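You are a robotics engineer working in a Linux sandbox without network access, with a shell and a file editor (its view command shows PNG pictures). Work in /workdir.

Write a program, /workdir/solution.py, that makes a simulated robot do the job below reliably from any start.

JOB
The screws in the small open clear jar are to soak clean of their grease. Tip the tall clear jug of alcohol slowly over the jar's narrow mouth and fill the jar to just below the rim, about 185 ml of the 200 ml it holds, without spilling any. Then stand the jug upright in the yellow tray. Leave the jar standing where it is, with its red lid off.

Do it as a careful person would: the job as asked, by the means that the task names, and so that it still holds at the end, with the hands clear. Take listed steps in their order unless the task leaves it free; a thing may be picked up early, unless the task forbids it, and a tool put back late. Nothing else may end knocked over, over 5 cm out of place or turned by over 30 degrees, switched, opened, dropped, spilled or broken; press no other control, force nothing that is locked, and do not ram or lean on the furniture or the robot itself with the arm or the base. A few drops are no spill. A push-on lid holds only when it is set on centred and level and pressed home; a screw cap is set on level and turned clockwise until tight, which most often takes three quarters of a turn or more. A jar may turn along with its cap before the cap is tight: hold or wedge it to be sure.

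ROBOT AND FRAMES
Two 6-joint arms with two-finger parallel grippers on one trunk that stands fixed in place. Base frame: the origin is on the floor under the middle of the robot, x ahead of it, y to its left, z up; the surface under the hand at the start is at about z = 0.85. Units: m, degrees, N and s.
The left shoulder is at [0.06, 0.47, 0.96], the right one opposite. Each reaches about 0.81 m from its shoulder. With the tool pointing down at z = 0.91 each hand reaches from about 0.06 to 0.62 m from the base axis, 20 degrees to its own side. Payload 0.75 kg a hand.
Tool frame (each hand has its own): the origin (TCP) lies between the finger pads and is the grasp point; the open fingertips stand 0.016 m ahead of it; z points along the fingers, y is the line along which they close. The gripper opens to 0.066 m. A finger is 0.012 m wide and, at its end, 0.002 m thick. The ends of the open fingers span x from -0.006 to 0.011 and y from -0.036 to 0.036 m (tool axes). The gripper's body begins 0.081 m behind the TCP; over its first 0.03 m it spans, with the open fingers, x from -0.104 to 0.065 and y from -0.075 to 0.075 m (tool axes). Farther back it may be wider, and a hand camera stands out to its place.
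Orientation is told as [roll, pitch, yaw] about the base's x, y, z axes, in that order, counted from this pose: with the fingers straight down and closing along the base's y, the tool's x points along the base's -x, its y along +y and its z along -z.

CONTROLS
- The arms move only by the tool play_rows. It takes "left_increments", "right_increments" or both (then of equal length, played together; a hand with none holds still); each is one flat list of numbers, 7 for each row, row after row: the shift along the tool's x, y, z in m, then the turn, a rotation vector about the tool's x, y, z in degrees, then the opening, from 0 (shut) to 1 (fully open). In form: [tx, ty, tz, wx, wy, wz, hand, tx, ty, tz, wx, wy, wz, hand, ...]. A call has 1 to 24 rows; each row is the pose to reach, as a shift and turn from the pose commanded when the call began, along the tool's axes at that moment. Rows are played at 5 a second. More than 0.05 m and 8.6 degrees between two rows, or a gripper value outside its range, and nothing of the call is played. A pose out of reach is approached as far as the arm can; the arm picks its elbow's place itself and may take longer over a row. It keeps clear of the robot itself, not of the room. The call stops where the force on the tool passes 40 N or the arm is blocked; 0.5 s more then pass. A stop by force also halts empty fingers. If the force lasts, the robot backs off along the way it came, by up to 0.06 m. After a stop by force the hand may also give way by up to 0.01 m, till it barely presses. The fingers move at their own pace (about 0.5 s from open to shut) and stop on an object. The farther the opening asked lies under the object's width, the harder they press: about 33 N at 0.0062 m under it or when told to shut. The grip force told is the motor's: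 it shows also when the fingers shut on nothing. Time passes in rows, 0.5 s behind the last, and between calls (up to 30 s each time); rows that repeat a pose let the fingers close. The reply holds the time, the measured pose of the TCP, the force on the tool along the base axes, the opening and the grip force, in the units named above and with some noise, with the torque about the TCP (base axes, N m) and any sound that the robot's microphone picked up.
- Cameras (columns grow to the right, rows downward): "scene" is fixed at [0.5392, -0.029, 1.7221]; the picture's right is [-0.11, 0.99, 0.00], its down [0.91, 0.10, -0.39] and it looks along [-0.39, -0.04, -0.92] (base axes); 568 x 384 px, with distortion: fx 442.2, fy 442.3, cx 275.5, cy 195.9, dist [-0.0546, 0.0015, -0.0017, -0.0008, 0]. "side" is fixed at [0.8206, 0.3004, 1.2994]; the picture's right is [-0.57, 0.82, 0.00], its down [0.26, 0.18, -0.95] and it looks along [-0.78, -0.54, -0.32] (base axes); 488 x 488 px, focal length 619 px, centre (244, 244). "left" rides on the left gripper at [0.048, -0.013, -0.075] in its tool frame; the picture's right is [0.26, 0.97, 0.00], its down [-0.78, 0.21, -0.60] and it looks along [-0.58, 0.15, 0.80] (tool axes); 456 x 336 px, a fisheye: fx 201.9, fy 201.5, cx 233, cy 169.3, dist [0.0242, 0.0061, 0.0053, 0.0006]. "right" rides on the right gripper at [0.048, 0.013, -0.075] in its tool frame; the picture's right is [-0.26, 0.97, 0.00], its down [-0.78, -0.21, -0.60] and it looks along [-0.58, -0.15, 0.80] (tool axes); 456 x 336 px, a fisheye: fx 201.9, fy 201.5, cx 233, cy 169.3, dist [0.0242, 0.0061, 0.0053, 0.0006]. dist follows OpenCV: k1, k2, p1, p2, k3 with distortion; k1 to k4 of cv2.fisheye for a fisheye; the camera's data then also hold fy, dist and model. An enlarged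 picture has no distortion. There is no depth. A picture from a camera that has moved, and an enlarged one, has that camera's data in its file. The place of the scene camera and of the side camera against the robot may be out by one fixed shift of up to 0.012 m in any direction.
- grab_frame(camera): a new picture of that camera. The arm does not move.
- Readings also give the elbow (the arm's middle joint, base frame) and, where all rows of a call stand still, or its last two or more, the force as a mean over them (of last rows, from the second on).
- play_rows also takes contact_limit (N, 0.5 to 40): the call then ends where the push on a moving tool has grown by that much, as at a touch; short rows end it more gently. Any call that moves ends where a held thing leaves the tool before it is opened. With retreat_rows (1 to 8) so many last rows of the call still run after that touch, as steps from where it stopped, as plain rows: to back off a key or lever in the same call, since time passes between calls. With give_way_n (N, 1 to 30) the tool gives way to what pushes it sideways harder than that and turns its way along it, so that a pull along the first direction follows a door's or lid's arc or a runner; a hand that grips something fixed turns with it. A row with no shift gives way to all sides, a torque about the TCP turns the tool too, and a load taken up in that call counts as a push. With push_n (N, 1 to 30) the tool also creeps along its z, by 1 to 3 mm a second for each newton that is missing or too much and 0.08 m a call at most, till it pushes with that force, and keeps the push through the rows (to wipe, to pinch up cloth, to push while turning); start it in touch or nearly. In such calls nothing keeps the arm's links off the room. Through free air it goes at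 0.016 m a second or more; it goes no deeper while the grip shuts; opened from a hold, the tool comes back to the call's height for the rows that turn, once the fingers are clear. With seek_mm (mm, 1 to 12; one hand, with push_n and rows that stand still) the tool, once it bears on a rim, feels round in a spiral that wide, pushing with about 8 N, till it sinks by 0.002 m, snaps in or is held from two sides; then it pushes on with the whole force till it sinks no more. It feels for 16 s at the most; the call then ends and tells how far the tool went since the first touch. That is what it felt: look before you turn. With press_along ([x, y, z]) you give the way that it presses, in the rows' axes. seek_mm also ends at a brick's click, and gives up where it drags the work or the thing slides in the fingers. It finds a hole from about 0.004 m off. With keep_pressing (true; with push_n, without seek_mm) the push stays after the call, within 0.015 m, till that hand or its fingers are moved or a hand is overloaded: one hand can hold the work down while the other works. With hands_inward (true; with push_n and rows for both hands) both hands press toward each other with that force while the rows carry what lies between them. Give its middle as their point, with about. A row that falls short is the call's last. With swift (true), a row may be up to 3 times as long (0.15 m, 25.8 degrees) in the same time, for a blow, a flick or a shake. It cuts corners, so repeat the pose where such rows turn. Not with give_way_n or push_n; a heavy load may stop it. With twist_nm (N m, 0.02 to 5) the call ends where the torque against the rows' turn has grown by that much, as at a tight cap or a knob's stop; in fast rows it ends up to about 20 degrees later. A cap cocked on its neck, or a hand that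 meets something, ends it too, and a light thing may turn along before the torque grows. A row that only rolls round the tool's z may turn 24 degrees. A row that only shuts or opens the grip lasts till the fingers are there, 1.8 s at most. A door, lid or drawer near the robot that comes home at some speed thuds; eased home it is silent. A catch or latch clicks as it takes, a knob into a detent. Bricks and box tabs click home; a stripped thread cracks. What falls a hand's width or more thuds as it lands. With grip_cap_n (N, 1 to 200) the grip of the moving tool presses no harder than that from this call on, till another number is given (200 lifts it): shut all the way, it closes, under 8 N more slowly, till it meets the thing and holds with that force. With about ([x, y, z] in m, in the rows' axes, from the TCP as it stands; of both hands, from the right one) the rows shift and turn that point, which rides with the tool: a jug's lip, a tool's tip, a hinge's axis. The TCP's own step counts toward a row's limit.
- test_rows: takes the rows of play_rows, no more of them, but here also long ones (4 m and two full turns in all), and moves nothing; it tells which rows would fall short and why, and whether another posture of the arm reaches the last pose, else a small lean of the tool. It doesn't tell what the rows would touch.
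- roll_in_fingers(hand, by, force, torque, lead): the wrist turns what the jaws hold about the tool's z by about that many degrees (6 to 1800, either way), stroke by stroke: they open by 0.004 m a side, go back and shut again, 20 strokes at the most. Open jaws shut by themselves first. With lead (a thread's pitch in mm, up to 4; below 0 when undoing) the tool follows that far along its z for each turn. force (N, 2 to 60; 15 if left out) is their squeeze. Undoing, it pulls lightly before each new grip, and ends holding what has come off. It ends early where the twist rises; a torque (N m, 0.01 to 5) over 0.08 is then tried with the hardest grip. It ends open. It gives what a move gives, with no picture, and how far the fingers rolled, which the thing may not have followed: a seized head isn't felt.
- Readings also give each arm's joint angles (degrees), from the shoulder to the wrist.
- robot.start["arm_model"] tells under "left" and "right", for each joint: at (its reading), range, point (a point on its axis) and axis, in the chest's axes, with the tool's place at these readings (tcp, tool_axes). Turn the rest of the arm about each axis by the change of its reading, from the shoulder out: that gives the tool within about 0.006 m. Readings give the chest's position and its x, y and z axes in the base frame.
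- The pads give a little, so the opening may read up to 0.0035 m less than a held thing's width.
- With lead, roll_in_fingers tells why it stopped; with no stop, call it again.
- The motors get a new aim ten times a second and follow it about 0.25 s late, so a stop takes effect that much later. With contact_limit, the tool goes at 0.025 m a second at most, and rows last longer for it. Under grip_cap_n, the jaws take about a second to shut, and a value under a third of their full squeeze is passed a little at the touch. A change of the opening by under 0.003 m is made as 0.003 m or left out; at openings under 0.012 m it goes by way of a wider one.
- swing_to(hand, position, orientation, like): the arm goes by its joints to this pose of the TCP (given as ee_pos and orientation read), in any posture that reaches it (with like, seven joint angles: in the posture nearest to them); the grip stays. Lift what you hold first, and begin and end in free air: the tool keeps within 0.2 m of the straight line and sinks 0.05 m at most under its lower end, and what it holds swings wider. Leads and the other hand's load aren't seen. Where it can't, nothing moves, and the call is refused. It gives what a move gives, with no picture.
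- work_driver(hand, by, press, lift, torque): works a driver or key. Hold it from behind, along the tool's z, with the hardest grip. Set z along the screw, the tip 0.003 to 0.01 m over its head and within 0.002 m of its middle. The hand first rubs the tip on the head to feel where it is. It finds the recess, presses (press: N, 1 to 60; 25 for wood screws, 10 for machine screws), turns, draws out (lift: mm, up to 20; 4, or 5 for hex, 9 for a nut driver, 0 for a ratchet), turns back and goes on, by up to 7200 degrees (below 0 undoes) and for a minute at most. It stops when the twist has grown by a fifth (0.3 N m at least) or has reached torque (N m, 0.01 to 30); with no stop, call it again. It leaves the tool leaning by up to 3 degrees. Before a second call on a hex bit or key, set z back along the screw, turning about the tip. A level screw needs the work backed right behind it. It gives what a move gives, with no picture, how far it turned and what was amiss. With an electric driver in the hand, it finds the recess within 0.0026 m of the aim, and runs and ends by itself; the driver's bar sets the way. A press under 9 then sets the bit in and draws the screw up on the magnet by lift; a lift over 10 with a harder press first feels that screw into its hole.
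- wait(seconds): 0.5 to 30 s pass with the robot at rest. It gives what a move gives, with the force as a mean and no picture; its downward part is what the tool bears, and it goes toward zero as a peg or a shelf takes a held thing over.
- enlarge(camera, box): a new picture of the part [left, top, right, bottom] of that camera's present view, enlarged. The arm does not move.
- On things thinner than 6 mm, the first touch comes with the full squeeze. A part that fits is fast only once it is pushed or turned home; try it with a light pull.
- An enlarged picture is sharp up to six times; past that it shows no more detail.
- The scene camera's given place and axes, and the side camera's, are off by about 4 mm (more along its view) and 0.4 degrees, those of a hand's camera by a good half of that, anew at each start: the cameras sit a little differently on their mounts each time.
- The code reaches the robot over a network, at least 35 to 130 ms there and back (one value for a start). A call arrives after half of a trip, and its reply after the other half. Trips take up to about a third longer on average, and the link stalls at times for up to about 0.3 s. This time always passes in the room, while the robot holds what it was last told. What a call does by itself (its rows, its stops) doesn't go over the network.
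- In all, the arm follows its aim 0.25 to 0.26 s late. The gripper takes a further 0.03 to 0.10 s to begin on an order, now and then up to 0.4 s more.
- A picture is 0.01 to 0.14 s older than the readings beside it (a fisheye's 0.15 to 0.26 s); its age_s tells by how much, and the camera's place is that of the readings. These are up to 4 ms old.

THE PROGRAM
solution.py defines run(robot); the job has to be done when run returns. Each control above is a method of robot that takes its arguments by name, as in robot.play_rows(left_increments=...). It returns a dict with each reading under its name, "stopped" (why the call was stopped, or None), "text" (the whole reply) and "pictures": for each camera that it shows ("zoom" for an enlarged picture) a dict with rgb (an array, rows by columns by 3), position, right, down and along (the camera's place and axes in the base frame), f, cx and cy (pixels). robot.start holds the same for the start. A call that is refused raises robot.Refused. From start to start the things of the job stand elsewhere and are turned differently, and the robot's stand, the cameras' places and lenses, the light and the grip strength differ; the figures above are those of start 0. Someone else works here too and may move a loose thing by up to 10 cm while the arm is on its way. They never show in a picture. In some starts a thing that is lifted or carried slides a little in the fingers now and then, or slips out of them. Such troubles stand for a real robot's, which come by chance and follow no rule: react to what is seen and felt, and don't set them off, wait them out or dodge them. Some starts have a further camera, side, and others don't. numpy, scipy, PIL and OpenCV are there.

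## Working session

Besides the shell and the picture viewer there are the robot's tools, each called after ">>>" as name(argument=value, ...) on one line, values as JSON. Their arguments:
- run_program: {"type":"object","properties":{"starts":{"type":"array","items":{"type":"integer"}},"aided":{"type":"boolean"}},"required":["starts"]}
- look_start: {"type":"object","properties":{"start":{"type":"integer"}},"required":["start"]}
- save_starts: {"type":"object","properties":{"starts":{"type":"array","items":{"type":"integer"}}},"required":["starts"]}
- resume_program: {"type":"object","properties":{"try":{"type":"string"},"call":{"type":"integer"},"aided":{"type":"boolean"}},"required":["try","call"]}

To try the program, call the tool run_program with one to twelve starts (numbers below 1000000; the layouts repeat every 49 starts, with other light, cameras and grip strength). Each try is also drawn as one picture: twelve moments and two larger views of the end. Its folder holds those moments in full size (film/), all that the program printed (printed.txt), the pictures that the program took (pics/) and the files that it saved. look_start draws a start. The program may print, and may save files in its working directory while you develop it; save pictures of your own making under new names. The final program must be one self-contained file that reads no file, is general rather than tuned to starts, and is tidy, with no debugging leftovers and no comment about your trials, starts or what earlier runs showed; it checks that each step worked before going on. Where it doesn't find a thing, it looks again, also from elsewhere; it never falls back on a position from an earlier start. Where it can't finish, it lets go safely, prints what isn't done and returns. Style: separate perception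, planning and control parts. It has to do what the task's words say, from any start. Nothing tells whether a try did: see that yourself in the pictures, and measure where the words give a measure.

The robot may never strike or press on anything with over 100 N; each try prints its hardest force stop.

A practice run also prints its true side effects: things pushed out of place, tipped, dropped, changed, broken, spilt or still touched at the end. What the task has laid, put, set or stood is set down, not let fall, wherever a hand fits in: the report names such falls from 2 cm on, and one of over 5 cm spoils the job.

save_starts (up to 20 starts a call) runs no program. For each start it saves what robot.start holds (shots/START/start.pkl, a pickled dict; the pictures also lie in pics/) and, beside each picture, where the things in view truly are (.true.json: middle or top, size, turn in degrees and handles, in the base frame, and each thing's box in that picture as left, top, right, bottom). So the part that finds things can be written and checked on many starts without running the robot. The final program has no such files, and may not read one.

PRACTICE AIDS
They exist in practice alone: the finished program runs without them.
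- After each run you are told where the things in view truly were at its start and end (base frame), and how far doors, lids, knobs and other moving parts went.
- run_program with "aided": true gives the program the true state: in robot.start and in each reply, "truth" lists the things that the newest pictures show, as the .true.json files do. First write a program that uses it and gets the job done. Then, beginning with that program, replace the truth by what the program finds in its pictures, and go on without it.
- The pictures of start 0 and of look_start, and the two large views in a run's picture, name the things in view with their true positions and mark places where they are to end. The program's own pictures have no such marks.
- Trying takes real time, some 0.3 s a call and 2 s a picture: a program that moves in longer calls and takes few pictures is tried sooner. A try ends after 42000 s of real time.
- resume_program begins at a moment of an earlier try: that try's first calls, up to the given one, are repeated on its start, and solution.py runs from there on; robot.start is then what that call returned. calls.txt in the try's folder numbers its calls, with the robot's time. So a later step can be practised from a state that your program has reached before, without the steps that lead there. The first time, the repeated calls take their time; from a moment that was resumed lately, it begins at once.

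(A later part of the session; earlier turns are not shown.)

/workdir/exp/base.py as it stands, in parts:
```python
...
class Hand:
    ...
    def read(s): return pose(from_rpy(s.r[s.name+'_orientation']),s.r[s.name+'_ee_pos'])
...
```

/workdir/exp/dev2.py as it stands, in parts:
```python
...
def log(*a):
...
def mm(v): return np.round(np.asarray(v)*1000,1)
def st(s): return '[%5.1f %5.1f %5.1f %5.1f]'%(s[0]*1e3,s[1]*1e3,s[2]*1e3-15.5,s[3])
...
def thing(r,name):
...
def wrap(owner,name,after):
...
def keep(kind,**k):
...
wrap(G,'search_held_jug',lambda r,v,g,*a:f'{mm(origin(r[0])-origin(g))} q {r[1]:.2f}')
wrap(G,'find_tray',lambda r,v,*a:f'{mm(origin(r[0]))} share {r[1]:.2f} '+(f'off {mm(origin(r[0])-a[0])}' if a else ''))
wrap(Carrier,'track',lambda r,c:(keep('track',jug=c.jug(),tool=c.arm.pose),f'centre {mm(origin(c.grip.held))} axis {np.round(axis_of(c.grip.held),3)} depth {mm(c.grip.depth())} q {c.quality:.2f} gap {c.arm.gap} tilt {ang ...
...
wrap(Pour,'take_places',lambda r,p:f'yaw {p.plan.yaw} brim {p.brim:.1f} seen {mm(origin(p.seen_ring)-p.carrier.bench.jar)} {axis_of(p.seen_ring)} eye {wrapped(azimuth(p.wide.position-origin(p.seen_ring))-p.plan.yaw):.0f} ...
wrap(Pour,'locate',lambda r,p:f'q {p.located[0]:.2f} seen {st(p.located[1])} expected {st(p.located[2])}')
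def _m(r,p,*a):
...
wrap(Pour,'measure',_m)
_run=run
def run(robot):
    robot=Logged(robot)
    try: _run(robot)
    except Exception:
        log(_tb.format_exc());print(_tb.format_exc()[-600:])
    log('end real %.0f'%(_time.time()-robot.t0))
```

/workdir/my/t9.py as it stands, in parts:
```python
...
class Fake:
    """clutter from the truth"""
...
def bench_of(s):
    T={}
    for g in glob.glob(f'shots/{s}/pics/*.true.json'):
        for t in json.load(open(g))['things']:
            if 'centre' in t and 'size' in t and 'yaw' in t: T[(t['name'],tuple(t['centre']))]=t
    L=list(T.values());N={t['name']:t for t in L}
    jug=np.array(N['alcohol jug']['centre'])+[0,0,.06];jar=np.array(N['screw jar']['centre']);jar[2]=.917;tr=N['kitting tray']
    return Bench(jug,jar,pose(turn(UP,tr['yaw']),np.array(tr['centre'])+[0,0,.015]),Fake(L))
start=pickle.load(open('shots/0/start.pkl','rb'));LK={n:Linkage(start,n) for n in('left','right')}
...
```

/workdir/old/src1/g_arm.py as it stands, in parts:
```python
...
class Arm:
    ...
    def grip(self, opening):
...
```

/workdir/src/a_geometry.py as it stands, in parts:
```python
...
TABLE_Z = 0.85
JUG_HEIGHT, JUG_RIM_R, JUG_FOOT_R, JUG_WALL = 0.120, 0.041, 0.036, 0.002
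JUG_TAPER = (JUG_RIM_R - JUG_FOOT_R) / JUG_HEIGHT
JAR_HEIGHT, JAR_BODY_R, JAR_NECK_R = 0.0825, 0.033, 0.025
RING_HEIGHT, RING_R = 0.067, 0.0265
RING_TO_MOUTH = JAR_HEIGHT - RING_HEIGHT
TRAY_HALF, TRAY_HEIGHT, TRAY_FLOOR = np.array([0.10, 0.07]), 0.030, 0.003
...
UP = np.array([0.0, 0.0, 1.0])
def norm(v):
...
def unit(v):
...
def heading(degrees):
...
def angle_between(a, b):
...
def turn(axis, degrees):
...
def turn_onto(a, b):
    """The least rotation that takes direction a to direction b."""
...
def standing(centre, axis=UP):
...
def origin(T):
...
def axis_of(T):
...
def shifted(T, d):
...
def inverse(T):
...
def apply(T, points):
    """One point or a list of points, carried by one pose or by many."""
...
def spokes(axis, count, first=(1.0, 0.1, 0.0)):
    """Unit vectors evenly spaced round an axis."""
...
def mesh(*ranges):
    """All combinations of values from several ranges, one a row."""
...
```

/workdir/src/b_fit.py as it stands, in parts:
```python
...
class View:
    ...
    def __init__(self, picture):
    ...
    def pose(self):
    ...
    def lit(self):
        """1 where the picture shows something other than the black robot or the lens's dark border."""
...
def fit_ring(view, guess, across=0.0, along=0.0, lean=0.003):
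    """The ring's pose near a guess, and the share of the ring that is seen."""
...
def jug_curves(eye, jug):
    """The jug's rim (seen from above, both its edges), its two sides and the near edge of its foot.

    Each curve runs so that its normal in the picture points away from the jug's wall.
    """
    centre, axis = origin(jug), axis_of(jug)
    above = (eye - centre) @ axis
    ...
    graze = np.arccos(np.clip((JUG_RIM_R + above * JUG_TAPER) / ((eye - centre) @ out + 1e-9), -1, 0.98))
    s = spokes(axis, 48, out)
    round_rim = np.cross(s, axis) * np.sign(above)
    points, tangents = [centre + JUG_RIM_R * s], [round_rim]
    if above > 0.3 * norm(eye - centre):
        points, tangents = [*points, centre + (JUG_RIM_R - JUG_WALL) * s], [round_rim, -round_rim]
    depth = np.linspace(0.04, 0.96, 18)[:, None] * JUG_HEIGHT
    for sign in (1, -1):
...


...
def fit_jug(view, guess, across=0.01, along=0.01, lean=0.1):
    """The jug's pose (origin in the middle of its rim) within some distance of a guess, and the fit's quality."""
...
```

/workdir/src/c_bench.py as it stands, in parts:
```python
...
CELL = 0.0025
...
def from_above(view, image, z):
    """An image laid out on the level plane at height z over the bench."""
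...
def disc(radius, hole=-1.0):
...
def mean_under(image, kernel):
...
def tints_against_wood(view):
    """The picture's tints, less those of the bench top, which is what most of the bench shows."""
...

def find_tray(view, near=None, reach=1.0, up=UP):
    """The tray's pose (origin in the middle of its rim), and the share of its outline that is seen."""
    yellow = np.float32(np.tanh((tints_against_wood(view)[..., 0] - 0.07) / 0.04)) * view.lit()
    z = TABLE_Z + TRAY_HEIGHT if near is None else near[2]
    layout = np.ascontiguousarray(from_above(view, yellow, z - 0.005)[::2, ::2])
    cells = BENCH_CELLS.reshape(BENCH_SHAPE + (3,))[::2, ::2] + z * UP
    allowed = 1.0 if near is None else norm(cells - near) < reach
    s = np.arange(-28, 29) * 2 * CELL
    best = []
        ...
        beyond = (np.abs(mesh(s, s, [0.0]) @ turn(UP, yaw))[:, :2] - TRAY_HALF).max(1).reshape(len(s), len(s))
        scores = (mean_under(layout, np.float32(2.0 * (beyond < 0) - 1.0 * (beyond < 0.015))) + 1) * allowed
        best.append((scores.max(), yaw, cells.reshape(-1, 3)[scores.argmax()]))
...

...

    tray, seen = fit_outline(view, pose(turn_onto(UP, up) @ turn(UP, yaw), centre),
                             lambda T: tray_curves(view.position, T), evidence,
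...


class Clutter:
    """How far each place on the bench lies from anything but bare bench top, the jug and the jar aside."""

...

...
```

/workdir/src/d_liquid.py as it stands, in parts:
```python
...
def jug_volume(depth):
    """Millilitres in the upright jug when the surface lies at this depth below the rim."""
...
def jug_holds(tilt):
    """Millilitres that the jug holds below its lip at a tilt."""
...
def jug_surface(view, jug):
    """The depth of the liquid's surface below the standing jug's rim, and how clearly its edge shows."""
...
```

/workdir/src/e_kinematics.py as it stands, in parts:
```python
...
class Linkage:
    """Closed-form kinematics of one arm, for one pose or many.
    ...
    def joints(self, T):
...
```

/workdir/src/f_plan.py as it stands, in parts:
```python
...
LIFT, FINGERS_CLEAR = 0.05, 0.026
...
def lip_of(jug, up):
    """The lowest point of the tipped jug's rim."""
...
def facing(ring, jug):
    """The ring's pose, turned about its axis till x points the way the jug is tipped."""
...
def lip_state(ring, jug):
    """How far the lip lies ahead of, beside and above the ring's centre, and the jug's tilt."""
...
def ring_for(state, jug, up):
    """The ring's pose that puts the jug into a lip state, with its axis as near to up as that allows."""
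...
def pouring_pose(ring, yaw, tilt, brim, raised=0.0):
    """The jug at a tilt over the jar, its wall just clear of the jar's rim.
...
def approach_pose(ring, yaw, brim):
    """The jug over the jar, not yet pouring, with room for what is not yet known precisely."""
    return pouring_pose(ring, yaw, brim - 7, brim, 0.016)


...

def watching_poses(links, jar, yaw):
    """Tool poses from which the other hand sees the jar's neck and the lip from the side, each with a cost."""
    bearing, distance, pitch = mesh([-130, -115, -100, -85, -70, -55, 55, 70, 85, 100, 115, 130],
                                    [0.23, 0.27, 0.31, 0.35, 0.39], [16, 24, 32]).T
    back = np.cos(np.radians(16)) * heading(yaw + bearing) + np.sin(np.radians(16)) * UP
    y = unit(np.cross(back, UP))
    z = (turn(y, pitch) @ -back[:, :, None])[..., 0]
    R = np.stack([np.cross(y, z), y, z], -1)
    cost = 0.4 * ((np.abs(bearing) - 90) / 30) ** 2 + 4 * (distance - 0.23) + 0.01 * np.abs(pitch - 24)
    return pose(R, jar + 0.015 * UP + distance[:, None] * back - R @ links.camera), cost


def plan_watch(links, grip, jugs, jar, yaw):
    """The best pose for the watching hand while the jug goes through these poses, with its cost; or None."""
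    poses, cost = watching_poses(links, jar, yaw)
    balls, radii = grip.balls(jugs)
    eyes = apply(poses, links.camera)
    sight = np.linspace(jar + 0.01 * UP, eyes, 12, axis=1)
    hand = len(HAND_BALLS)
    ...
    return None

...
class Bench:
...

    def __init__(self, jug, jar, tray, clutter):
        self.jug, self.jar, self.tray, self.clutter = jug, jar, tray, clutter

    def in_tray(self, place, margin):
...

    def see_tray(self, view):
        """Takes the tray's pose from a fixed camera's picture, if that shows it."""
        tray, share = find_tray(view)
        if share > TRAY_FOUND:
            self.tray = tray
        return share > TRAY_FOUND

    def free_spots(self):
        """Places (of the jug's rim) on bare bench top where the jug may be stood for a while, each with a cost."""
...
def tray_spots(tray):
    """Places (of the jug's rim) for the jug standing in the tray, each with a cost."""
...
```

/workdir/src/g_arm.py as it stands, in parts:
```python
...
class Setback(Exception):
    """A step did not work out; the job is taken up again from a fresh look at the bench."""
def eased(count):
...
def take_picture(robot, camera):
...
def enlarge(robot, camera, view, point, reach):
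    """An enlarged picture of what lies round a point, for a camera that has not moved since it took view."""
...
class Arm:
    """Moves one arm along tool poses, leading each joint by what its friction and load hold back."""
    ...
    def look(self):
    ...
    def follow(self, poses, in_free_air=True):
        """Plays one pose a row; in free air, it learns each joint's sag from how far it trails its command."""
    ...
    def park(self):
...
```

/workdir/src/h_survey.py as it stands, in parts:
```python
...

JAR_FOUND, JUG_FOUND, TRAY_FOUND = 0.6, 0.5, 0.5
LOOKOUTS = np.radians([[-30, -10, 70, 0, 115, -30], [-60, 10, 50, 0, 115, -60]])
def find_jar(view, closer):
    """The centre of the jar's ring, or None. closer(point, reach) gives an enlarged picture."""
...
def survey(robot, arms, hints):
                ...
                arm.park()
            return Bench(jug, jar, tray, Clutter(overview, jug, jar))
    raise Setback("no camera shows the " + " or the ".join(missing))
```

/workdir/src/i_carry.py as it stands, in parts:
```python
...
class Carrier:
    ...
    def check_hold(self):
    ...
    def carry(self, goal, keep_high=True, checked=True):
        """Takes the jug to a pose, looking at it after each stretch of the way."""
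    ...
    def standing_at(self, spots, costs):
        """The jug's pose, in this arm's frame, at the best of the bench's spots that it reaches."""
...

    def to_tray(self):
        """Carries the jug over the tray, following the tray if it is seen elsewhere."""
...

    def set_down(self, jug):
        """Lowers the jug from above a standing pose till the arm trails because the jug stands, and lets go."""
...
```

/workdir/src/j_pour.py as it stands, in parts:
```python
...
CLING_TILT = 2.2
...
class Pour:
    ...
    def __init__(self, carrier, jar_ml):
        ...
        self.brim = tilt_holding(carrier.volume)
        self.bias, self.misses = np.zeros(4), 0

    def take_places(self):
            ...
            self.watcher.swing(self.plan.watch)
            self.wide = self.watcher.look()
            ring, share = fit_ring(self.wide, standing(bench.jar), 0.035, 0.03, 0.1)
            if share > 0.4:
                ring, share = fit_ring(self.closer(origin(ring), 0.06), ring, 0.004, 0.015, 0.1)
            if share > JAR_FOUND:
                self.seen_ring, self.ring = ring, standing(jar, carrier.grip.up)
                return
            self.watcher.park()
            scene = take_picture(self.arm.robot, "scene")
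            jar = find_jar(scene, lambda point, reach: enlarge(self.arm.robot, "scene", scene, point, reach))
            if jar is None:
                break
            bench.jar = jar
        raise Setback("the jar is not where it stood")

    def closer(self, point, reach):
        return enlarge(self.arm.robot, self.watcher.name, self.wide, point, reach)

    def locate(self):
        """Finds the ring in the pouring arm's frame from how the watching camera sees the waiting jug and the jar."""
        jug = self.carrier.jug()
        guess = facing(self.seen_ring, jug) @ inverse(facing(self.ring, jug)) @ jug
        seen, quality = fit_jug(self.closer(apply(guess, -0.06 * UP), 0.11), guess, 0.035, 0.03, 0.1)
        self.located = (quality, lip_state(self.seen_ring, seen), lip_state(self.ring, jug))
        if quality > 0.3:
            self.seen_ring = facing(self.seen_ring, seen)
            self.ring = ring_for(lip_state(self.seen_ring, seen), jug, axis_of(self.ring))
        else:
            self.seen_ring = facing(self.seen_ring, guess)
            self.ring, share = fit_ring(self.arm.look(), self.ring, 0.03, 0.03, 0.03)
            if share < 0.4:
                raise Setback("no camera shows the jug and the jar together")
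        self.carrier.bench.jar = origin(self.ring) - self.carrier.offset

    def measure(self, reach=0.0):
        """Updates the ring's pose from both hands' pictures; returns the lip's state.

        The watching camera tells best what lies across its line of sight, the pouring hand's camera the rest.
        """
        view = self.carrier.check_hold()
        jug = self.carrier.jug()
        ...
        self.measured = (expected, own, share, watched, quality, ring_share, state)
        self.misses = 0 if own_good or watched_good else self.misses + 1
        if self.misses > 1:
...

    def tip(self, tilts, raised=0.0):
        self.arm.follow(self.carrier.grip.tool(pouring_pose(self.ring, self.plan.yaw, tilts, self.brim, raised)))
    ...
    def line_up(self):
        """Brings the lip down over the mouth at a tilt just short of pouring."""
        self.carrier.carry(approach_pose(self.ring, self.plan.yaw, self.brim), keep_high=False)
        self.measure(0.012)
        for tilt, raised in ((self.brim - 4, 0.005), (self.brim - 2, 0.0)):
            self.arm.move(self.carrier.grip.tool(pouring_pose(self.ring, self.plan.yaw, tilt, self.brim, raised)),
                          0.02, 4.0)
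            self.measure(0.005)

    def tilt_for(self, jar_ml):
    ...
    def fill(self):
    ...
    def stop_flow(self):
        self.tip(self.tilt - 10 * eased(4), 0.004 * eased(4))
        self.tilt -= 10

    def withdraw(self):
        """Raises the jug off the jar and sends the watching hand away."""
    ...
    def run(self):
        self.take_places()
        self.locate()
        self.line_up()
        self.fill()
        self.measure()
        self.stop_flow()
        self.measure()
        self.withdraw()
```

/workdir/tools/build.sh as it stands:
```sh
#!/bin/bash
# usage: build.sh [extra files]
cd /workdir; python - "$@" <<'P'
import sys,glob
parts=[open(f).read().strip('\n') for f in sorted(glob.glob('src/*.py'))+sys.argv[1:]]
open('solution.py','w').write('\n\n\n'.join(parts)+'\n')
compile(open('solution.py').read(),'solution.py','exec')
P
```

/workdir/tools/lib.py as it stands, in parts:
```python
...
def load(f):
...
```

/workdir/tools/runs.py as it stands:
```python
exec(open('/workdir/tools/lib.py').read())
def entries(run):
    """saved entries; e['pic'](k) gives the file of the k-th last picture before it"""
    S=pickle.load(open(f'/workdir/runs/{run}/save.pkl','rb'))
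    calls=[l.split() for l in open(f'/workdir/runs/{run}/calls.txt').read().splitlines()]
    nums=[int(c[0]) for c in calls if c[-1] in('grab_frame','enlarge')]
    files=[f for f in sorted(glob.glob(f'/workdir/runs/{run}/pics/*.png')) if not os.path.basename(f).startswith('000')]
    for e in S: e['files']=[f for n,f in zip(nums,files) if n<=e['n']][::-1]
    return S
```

View /workdir/my/a.png

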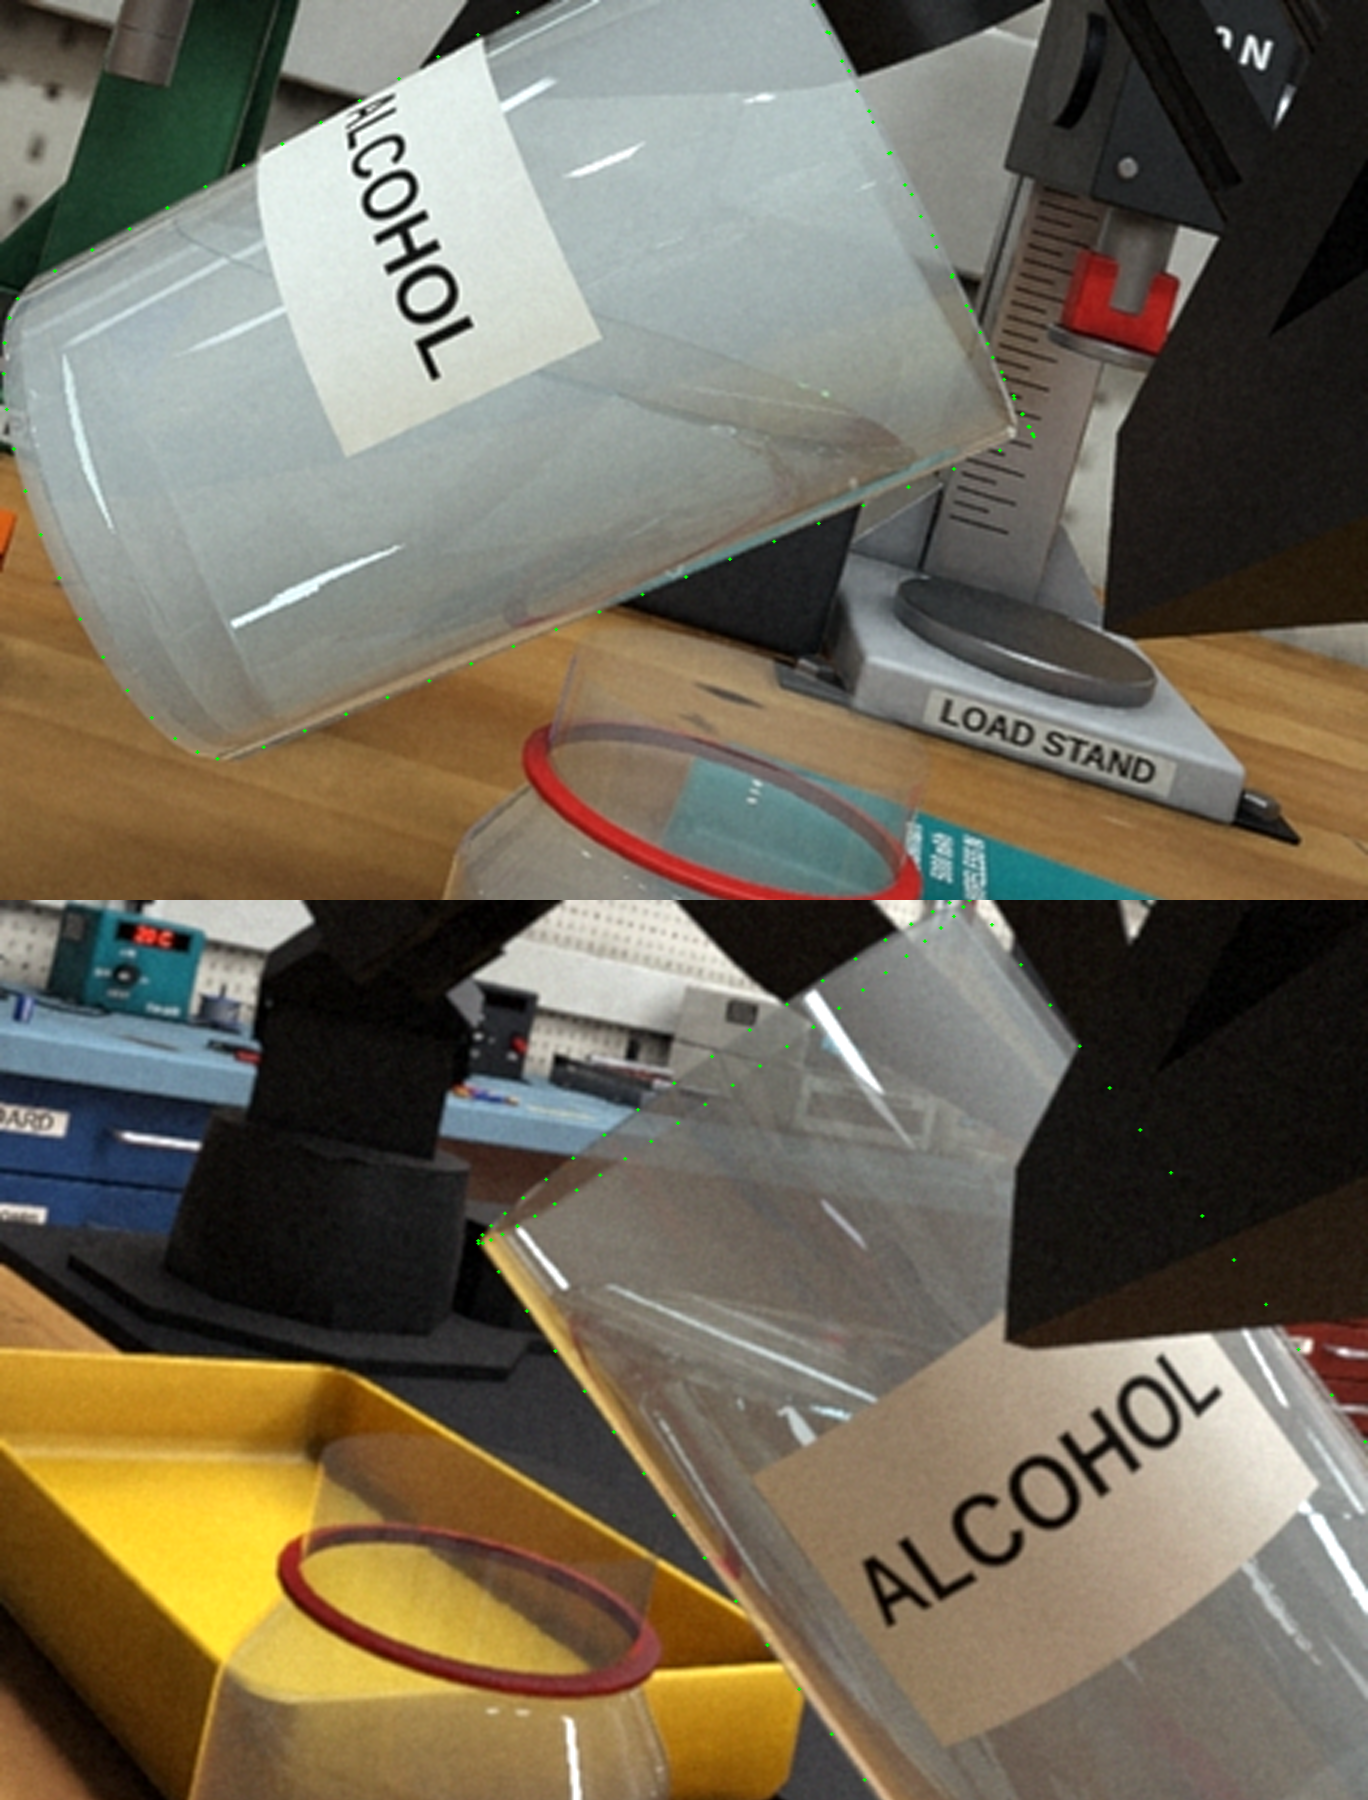

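```bash
cd /workdir && python - <<'E'
def sub(p,a,b):
    s=open(p).read();assert a in s,(p,a);open(p,'w').write(s.replace(a,b))
sub('src/a_geometry.py','0.120, 0.041, 0.036, 0.002','0.120, 0.042, 0.037, 0.002')
sub('src/a_geometry.py','RING_HEIGHT, RING_R = 0.067, 0.0265','RING_HEIGHT, RING_R = 0.067, 0.0265')
sub('src/b_fit.py','''    s = spokes(axis, 48, out)
    round_rim = np.cross(s, axis) * np.sign(above)
    points, tangents = [centre + JUG_RIM_R * s], [round_rim]
    if above > 0.3 * norm(eye - centre):
        points, tangents = [*points, centre + (JUG_RIM_R - JUG_WALL) * s], [round_rim, -round_rim]
''','''    if above > 0.45 * norm(eye - centre):
        s = spokes(axis, 48, out)
        points = [centre + JUG_RIM_R * s, centre + (JUG_RIM_R - JUG_WALL) * s]
        tangents = [np.cross(s, axis), np.cross(axis, s)]
    else:
        a = np.linspace(-1.1, 1.1, 32)[:, None]
        s = np.sin(a) * side - np.copysign(np.cos(a), above) * out
        points, tangents = [centre + JUG_RIM_R * s], [np.cross(s, axis) * np.copysign(1, above)]
''')
sub('src/b_fit.py','''"""The jug's rim (seen from above, both its edges), its two sides and the near edge of its foot.
''','''"""The jug's rim (both edges from above, else its silhouette), its two sides and the near edge of its foot.
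''')
sub('src/c_bench.py','''class Clutter:''','''def newly_yellow(before, now):
    """The area of the bench that has turned yellow between two pictures of a fixed camera."""
    old, new = (np.uint8(from_above(view, yellowness(view), TABLE_Z + 0.02) > 0.5) for view in (before, now))
    return float((new > cv2.dilate(old, np.uint8(disc(0.008)))).sum() * CELL ** 2)


class Clutter:''')
sub('src/c_bench.py','''def find_tray(view, near=None, reach=1.0, up=UP):
    """The tray's pose (origin in the middle of its rim), and the share of its outline that is seen."""
    yellow = np.float32(np.tanh((tints_against_wood(view)[..., 0] - 0.07) / 0.04)) * view.lit()
    z = TABLE_Z + TRAY_HEIGHT if near is None else near[2]
''','''def yellowness(view):
    """1 where the picture is as yellow as the tray, -1 where it is not, 0 where the robot is in the way."""
    return np.float32(np.tanh((tints_against_wood(view)[..., 0] - 0.07) / 0.04)) * view.lit()


def find_tray(view):
    """The tray's pose (origin in the middle of its rim), and the share of its outline that is seen."""
    yellow, z = yellowness(view), TABLE_Z + TRAY_HEIGHT
''')
sub('src/c_bench.py','''    allowed = 1.0 if near is None else norm(cells - near) < reach
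''','')
sub('src/c_bench.py','''(mean_under(layout, np.float32(2.0 * (beyond < 0) - 1.0 * (beyond < 0.015))) + 1) * allowed''','''mean_under(layout, np.float32(2.0 * (beyond < 0) - 1.0 * (beyond < 0.015)))''')
sub('src/c_bench.py','pose(turn_onto(UP, up) @ turn(UP, yaw), centre)','pose(turn(UP, yaw), centre)')
sub('src/f_plan.py','''    def see_tray(self, view):
        """Takes the tray's pose from a fixed camera's picture, if that shows it."""
        tray, share = find_tray(view)
        if share > TRAY_FOUND:
            self.tray = tray
        return share > TRAY_FOUND

''','')
sub('src/f_plan.py','''    def __init__(self, jug, jar, tray, clutter):
        self.jug, self.jar, self.tray, self.clutter = jug, jar, tray, clutter
''','''    def __init__(self, jug, jar, tray, clutter, overview):
        self.jug, self.jar, self.tray, self.clutter, self.overview = jug, jar, tray, clutter, overview
''')
sub('src/h_survey.py','Clutter(overview, jug, jar))','Clutter(overview, jug, jar), overview)')
sub('src/h_survey.py','JAR_FOUND, JUG_FOUND, TRAY_FOUND = 0.6, 0.5, 0.5','JAR_FOUND, JUG_FOUND, TRAY_FOUND = 0.6, 0.5, 0.6')
s=open('src/i_carry.py').read();i=s.index('    def to_tray(self):');j=s.index('    def set_down(self')
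open('src/i_carry.py','w').write(s[:i]+'''    def tray_moved(self):
        """Looks whether the tray has been moved, and takes its new place if that shows well enough."""
        view = take_picture(self.arm.robot, "scene")
        if newly_yellow(self.bench.overview, view) < 0.0008:
            return False
        self.bench.overview = view
        self.bench.tray, share = find_tray(view)
        if share < 0.8:
            raise Setback("the tray is not where it stood")
        return True

    def to_tray(self):
        """Carries the jug over the tray."""
        self.tray_moved()
        for _ in range(3):
            jug = self.standing_at(*tray_spots(self.bench.tray))
            self.carry(shifted(jug, LIFT * UP))
            if not self.tray_moved():
                return jug
        raise Setback("the tray does not stay in its place")

'''+s[j:])
s=open('src/f_plan.py').read();i=s.index('def watching_poses');j=s.index('def plan_watch')
open('src/f_plan.py','w').write(s[:i]+'''def watching_poses(links, jar, yaw):
    """Tool poses, each with a cost, from which the other hand sees the jar's neck and the jug from the side.

    The hand is upside down, so that its camera lies low, and looks through the gap between its open fingers.
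    """
    bearing, distance, pitch = mesh([-130, -115, -100, -85, -70, -55, 55, 70, 85, 100, 115, 130],
                                    [0.23, 0.27, 0.31, 0.35, 0.39], [10, 18, 26]).T
    back = np.cos(np.radians(16)) * heading(yaw + bearing) + np.sin(np.radians(16)) * UP
    eyes = jar + 0.015 * UP + distance[:, None] * back
    sight = unit(jar + 0.015 * UP - 0.03 * heading(yaw) - eyes) @ turn(UP, -8 * links.side).T
    y = unit(np.cross(UP, sight))
    z = (turn(y, pitch) @ sight[:, :, None])[..., 0]
    R = np.stack([np.cross(y, z), y, z], -1)
    cost = 0.4 * ((np.abs(bearing) - 90) / 30) ** 2 + 4 * (distance - 0.23) + 0.015 * (pitch - 10)
    return pose(R, eyes - R @ links.camera), cost


'''+s[j:])
sub('src/f_plan.py','return pouring_pose(ring, yaw, brim - 7, brim, 0.016)','return pouring_pose(ring, yaw, brim - 9, brim, 0.022)')
s=open('src/j_pour.py').read();i=s.index('            self.wide = self.watcher.look()');j=s.index('    def tip(self')
open('src/j_pour.py','w').write(s[:i]+'''            self.wide = self.watcher.look()
            ring, share = fit_ring(self.closer(bench.jar, 0.085), standing(bench.jar), 0.04, 0.03, 0.1)
            if share > 0.4:
                ring, share = fit_ring(self.closer(origin(ring), 0.05), ring, 0.004, 0.015, 0.1)
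            if share > JAR_FOUND:
                self.ring = standing(jar, carrier.grip.up)
                self.seen_ring = facing(ring, self.plan.stage)
                return
            self.watcher.park()
            scene = take_picture(self.arm.robot, "scene")
            jar = find_jar(scene, lambda point, reach: enlarge(self.arm.robot, "scene", scene, point, reach))
            if jar is None:
                break
            bench.jar = jar
        raise Setback("the jar is not where it stood")

    def closer(self, point, reach):
        return enlarge(self.arm.robot, self.watcher.name, self.wide, point, reach)

    def sight_from_hand(self, reach):
        """Moves the ring towards where the pouring hand's camera sees it; tells whether it does."""
        view = self.carrier.check_hold()
        jug = self.carrier.jug()
        zoom = enlarge(self.arm.robot, self.arm.name, view, origin(self.ring), 0.04 + reach)
        ring, share = fit_ring(zoom, self.ring, reach, reach, 0.02 if reach else 0.003)
        expected, seen = lip_state(self.ring, jug), lip_state(ring, jug)
        self.own = (expected, seen, share, ring)
        if share < 0.35 or norm((seen - expected)[:3]) > 0.008 + 1.5 * reach:
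            return False
        trust = np.array([1, 1, 1, 0]) if reach > 0.01 else np.array([0.3, 0.5, 0.2, 0])
        self.ring = ring_for(expected + trust * (seen - expected), jug, axis_of(ring))
        return True

    def sight_from_side(self, reach):
        """Moves the ring across the watching camera's line of sight to fit its picture; tells whether it could."""
        jug = self.carrier.jug()
        self.zoom = self.closer(apply(self.seen_ring, [-0.025, 0, 0.025]), 0.085)
        ring, share = fit_ring(self.zoom, self.seen_ring)
        guess = self.seen_ring @ inverse(facing(self.ring, jug)) @ jug
        fitted, quality = fit_jug(self.zoom, guess, 0.004 + reach, 0.0, 0.03 if reach else 0.01)
        expected, seen = lip_state(self.ring, jug), lip_state(self.seen_ring, fitted)
        sight = unit(apply(inverse(self.seen_ring), self.zoom.position))
        change = seen - expected
        change[:3] -= (change[:3] @ sight) * sight
        self.watched = (expected, seen, quality, share, fitted)
        if share < 0.35 or norm(origin(ring) - origin(self.seen_ring)) > 0.008:
            raise Setback("the jar has moved")
        if quality < 0.3 or norm(change[:3]) > 0.006 + reach or abs(change[3]) > 2.5 + 300 * reach:
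            return False
        self.ring = ring_for(expected + [0.8, 0.8, 0.8, 0.5] * change, jug, axis_of(self.ring))
        if reach:
            self.seen_ring = facing(self.seen_ring, fitted)
        return True

    def measure(self, reach=0.0):
        """Updates the ring's pose from both hands' pictures; returns how many of the two showed it."""
        count = self.sight_from_hand(reach) + self.sight_from_side(reach / 2)
        self.tilt = angle_between(axis_of(self.ring), axis_of(self.carrier.jug()))
        self.misses = 0 if count else self.misses + 1
        if self.misses > 1:
            raise Setback("the lip is no longer seen over the jar")
        return count

'''+s[j:])
sub('src/j_pour.py','''        self.measure(0.012)
        for tilt, raised in ((self.brim - 4, 0.005), (self.brim - 2, 0.0)):''','''        self.measure(0.03)
        for tilt, raised in ((self.brim - 5, 0.008), (self.brim - 2, 0.0)):''')
sub('src/j_pour.py','''            self.measure(0.005)
''','''            confirmed = self.measure(0.008) == 2
        if not confirmed:
            raise Setback("the two cameras do not agree that the lip is over the jar")
''')
sub('src/j_pour.py','''        self.locate()
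        self.line_up()
        self.fill()
        self.measure()
        self.stop_flow()
        self.measure()
        self.withdraw()
''','''        try:
            self.line_up()
            self.fill()
            self.measure()
            self.stop_flow()
            self.measure()
        except Setback:
            if self.carrier.holding:
                self.stop_flow()
                self.withdraw()
            raise
        self.withdraw()
''')
sub('src/j_pour.py','''        self.tip(self.tilt - 10 * eased(4), 0.004 * eased(4))
        self.tilt -= 10
''','''        """Tips the jug back about its lip from where it is now, rising so that its wall stays clear of the jar."""
        up, jug = axis_of(self.ring), self.carrier.jug()
        lip, back = lip_of(jug, up), turn(np.cross(axis_of(jug), up), 10 * eased(4))
        moves = pose(back, lip - back @ lip + np.outer(0.009 * eased(4), up))
        self.arm.follow(moves @ self.arm.pose)
''')
sub('src/j_pour.py','self.bias, self.misses = np.zeros(4), 0','self.misses = 0')
sub('src/d_liquid.py','1.11e6','1.06e6')
sub('my/t9.py','Fake(L))','Fake(L),None)')
s=open('exp/dev2.py').read();i=s.index("wrap(Pour,'locate'");j=s.index('_run=run')
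open('exp/dev2.py','w').write(s[:i]+'''EXTRA=True
def _m(r,p,*a):
    e,o,sh,oring=p.own;e2,w,q,rs,fitted=p.watched;jug=p.carrier.jug();s=lip_state(p.ring,jug);robot=p.arm.robot
    keep('measure',ring=p.seen_ring,state=s,own=o,watched=w,total=p.total_ml,brim=p.brim,fitted=fitted,own_ring=oring,jug=jug,myring=p.ring,truth=thing(robot.last,'alcohol jug'))
    if EXTRA and p.tilt<p.brim:
        enlarge(robot,'scene',p.carrier.bench.overview,p.carrier.bench.jar-0.05*heading(p.plan.yaw)+0.02*UP,0.1);keep('scenezoom',truth=thing(robot.last,'alcohol jug'),jar=thing(robot.start,'screw jar'))
    ff=p.total_ml-jug_holds(s[3]-CLING_TILT)
    if EXTRA and ff>140: p.closer(apply(p.seen_ring,0.002*UP),0.045);keep('level',ring=p.seen_ring,ff=ff)
    sl=np.radians(90-s[3])-JUG_TAPER;c=(s[2]-RING_TO_MOUTH-(JAR_NECK_R+s[0])*np.tan(sl))*np.cos(sl)
    return f'{r} exp {st(e)} own {st(o)} {sh:.2f} obs {st(w)} {q:.2f} -> {st(s)} gap {c*1e3:.1f} ff {ff:.0f} true {(thing(robot.last,"alcohol jug") or {}).get("tilt")}'
wrap(Pour,'measure',_m)
wrap(G,'newly_yellow',lambda r,*a:'%.5f'%r)
_play=Arm.play
def _p(a,c):
    q0=a.links.joints(a.pose);c0=a.links.joints(a.command);_play(a,c)
    SAVE.append(dict(kind='play',t=_T[0],n=_T[1],name=a.name,q0=q0,c0=c0,c=a.links.joints(np.array(c)),q=a.links.joints(a.pose),gap=a.gap,read=a.robot.last[a.name+'_joint angles'],force=a.robot.last[a.name+'_contact_force']))
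Arm.play=_p
'''+s[j:].replace("    log('end real","    keep('end');log('end real"))
sub('exp/dev2.py',"""+(f'off {mm(origin(r[0])-a[0])}' if a else ''))""",")")
E
python my/t9.py $(seq 0 38) | cut -c1-150 | awk '/X|NONE/||NR%4==0'
python - <<'E'
exec(open('/workdir/tools/runs.py').read())
start=pickle.load(open('/workdir/shots/0/start.pkl','rb'))
for n in('left','right'):
    L=Linkage(start,n);jar=np.array([.4,0,.917]);P,c=watching_poses(L,jar,20.)
    for i in (30,130):
        d=apply(inverse(P[i]),jar+0.015*UP-0.03*heading(20.))-L.camera;print(n,np.degrees(np.arctan2([-d[0],L.side*d[1]],d[2])),P[i][:3,0])
# start 9 volume
for f in sorted(glob.glob('/workdir/runs/007_start9/pics/*right.png'))[1:2]:
    v=load(f);j,q=fit_jug(v,standing(np.array([0.42,-0.32,0.97])),0.04,0.02,0.1);d,s=jug_surface(v,j);print(q,d,s,jug_volume(d))
E
```

```text
3 R10 c2.8 spot 0.41,0.00 r0.068 | L10 c1.2 pour c0.8 yaw-w 122 eye 115/0.31 --- tray t 2.7
7 L30 c3.3 spot 0.32,0.36 r0.082 | L0 c1.2 pour c1.2 yaw-w 150 eye 85/0.27 --- tray t 2.1
11 R0 c3.7 spot 0.43,-0.06 r0.080 | L30 c2.4 pour c0.6 yaw-w 75 eye -115/0.23 --- tray t 2.3
15 R10 c1.6 pour c1.3 yaw-w -136 eye -100/0.31 --- tray t 1.2
19 R0 c0.6 pour c0.6 yaw-w -135 eye -100/0.31 --- tray t 1.6
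23 R0 c2.6 spot 0.41,-0.03 r0.065 | L20 c1.1 pour c0.2 yaw-w 66 eye -100/0.23 --- tray t 2.7
27 R30 c3.2 pour c1.4 yaw-w -112 eye -115/0.39 --- tray t 1.2
31 R0 c0.6 pour c0.6 yaw-w -130 eye -100/0.31 --- tray t 1.6
35 R10 c3.0 spot 0.41,0.00 r0.065 | L10 c1.3 pour c1.0 yaw-w 126 eye 115/0.35 --- tray t 3.0
left [9.8491 7.793 ] [ 0.0752 -0.4354 -0.8971]
left [17.8524  8.0792] [-0.0191  0.5563 -0.8307]
right [9.8491 7.793 ] [ 0.1923 -0.3978 -0.8971]
right [17.8524  8.0792] [-0.1717  0.5295 -0.8307]
0.6676214933395386 0.051000000000000024 0.5136788487434387 288.83474826107744
```

```bash
cd /workdir && tools/build.sh exp/dev2.py && cat src/j_pour.py && python -m pyflakes solution.py 2>/dev/null | head
```

```text
# ================================================================ control: the pour

WANTED_ML = 185.0
CLING_TILT = 2.2
TIP_RATE, STEP_ROWS = 2.0, 7


class Pour:
    """Tips the jug over the jar while the other hand's camera watches.

    ring is the jar's ring in the pouring arm's frame, seen_ring the same in the watching arm's frame.
    """

    def __init__(self, carrier, jar_ml):
        self.carrier, self.arm, self.watcher = carrier, carrier.arm, carrier.other
        self.jar_ml, self.total_ml = jar_ml, jar_ml + carrier.volume
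        self.brim = tilt_holding(carrier.volume)
        self.misses = 0

    def take_places(self):
        """Brings the jug to its waiting place and the other hand to where it sees the jar."""
        carrier, bench = self.carrier, self.carrier.bench
        for _ in range(3):
            jar = bench.jar + carrier.offset
            self.plan = plan_pour(carrier.grip, self.watcher.links, jar, self.brim, bench.clutter.room, 4.0)
            if self.plan is None:
                raise Setback("the jar is out of reach")
            carrier.grip.up = carrier.up_at(carrier.grip.tool(self.plan.stage))
            carrier.carry(self.plan.stage)
            self.watcher.swing(self.plan.watch)
            self.wide = self.watcher.look()
            ring, share = fit_ring(self.closer(bench.jar, 0.085), standing(bench.jar), 0.04, 0.03, 0.1)
            if share > 0.4:
                ring, share = fit_ring(self.closer(origin(ring), 0.05), ring, 0.004, 0.015, 0.1)
            if share > JAR_FOUND:
                self.ring = standing(jar, carrier.grip.up)
                self.seen_ring = facing(ring, self.plan.stage)
                return
            self.watcher.park()
            scene = take_picture(self.arm.robot, "scene")
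            jar = find_jar(scene, lambda point, reach: enlarge(self.arm.robot, "scene", scene, point, reach))
            if jar is None:
                break
            bench.jar = jar
        raise Setback("the jar is not where it stood")

    def closer(self, point, reach):
        return enlarge(self.arm.robot, self.watcher.name, self.wide, point, reach)

    def sight_from_hand(self, reach):
        """Moves the ring towards where the pouring hand's camera sees it; tells whether it does."""
        view = self.carrier.check_hold()
        jug = self.carrier.jug()
        zoom = enlarge(self.arm.robot, self.arm.name, view, origin(self.ring), 0.04 + reach)
        ring, share = fit_ring(zoom, self.ring, reach, reach, 0.02 if reach else 0.003)
        expected, seen = lip_state(self.ring, jug), lip_state(ring, jug)
        self.own = (expected, seen, share, ring)
        if share < 0.35 or norm((seen - expected)[:3]) > 0.008 + 1.5 * reach:
            return False
        trust = np.array([1, 1, 1, 0]) if reach > 0.01 else np.array([0.3, 0.5, 0.2, 0])
        self.ring = ring_for(expected + trust * (seen - expected), jug, axis_of(ring))
        return True

    def sight_from_side(self, reach):
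        """Moves the ring across the watching camera's line of sight to fit its picture; tells whether it could."""
        jug = self.carrier.jug()
        self.zoom = self.closer(apply(self.seen_ring, [-0.025, 0, 0.025]), 0.085)
        ring, share = fit_ring(self.zoom, self.seen_ring)
        guess = self.seen_ring @ inverse(facing(self.ring, jug)) @ jug
        fitted, quality = fit_jug(self.zoom, guess, 0.004 + reach, 0.0, 0.03 if reach else 0.01)
        expected, seen = lip_state(self.ring, jug), lip_state(self.seen_ring, fitted)
        sight = unit(apply(inverse(self.seen_ring), self.zoom.position))
        change = seen - expected
        change[:3] -= (change[:3] @ sight) * sight
        self.watched = (expected, seen, quality, share, fitted)
        if share < 0.35 or norm(origin(ring) - origin(self.seen_ring)) > 0.008:
            raise Setback("the jar has moved")
        if quality < 0.3 or norm(change[:3]) > 0.006 + reach or abs(change[3]) > 2.5 + 300 * reach:
            return False
        self.ring = ring_for(expected + [0.8, 0.8, 0.8, 0.5] * change, jug, axis_of(self.ring))
        if reach:
            self.seen_ring = facing(self.seen_ring, fitted)
        return True

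    def measure(self, reach=0.0):
        """Updates the ring's pose from both hands' pictures; returns how many of the two showed it."""
        count = self.sight_from_hand(reach) + self.sight_from_side(reach / 2)
        self.tilt = angle_between(axis_of(self.ring), axis_of(self.carrier.jug()))
        self.misses = 0 if count else self.misses + 1
        if self.misses > 1:
            raise Setback("the lip is no longer seen over the jar")
        return count

    def tip(self, tilts, raised=0.0):
        self.arm.follow(self.carrier.grip.tool(pouring_pose(self.ring, self.plan.yaw, tilts, self.brim, raised)))

    def tip_to(self, tilt, rate):
        rows = int(np.clip(np.ceil(abs(tilt - self.tilt) / rate * ROWS_PER_SECOND), 2, ROWS_PER_CALL))
        self.tip(np.linspace(self.tilt, tilt, rows + 1)[1:])
        self.measure()

    def line_up(self):
        """Brings the lip down over the mouth at a tilt just short of pouring."""
        self.carrier.carry(approach_pose(self.ring, self.plan.yaw, self.brim), keep_high=False)
        self.measure(0.03)
        for tilt, raised in ((self.brim - 5, 0.008), (self.brim - 2, 0.0)):
            self.arm.move(self.carrier.grip.tool(pouring_pose(self.ring, self.plan.yaw, tilt, self.brim, raised)),
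                          0.02, 4.0)
            confirmed = self.measure(0.008) == 2
        if not confirmed:
            raise Setback("the two cameras do not agree that the lip is over the jar")

    def tilt_for(self, jar_ml):
        return min(tilt_holding(self.total_ml - jar_ml) + CLING_TILT, LAST_TILT)

    def fill(self):
        self.tip_to(self.brim + 7, TIP_RATE)
        while self.tilt < self.tilt_for(150) - 0.7:
            self.tip_to(min(self.tilt + TIP_RATE * STEP_ROWS / ROWS_PER_SECOND, self.tilt_for(150)), TIP_RATE)
        while self.tilt < self.tilt_for(WANTED_ML) - 0.4:
            self.tip_to(min(self.tilt + 1.2, self.tilt_for(WANTED_ML)), 1.2)
        self.jar_ml = WANTED_ML

    def stop_flow(self):
        """Tips the jug back about its lip from where it is now, rising so that its wall stays clear of the jar."""
        up, jug = axis_of(self.ring), self.carrier.jug()
        lip, back = lip_of(jug, up), turn(np.cross(axis_of(jug), up), 10 * eased(4))
        moves = pose(back, lip - back @ lip + np.outer(0.009 * eased(4), up))
        self.arm.follow(moves @ self.arm.pose)

    def withdraw(self):
        """Raises the jug off the jar and sends the watching hand away."""
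        self.carrier.carry(self.plan.stage, keep_high=False, checked=False)
        self.watcher.park()

    def run(self):
        self.take_places()
        try:
            self.line_up()
            self.fill()
            self.measure()
            self.stop_flow()
            self.measure()
        except Setback:
            if self.carrier.holding:
                self.stop_flow()
                self.withdraw()
            raise
        self.withdraw()
```

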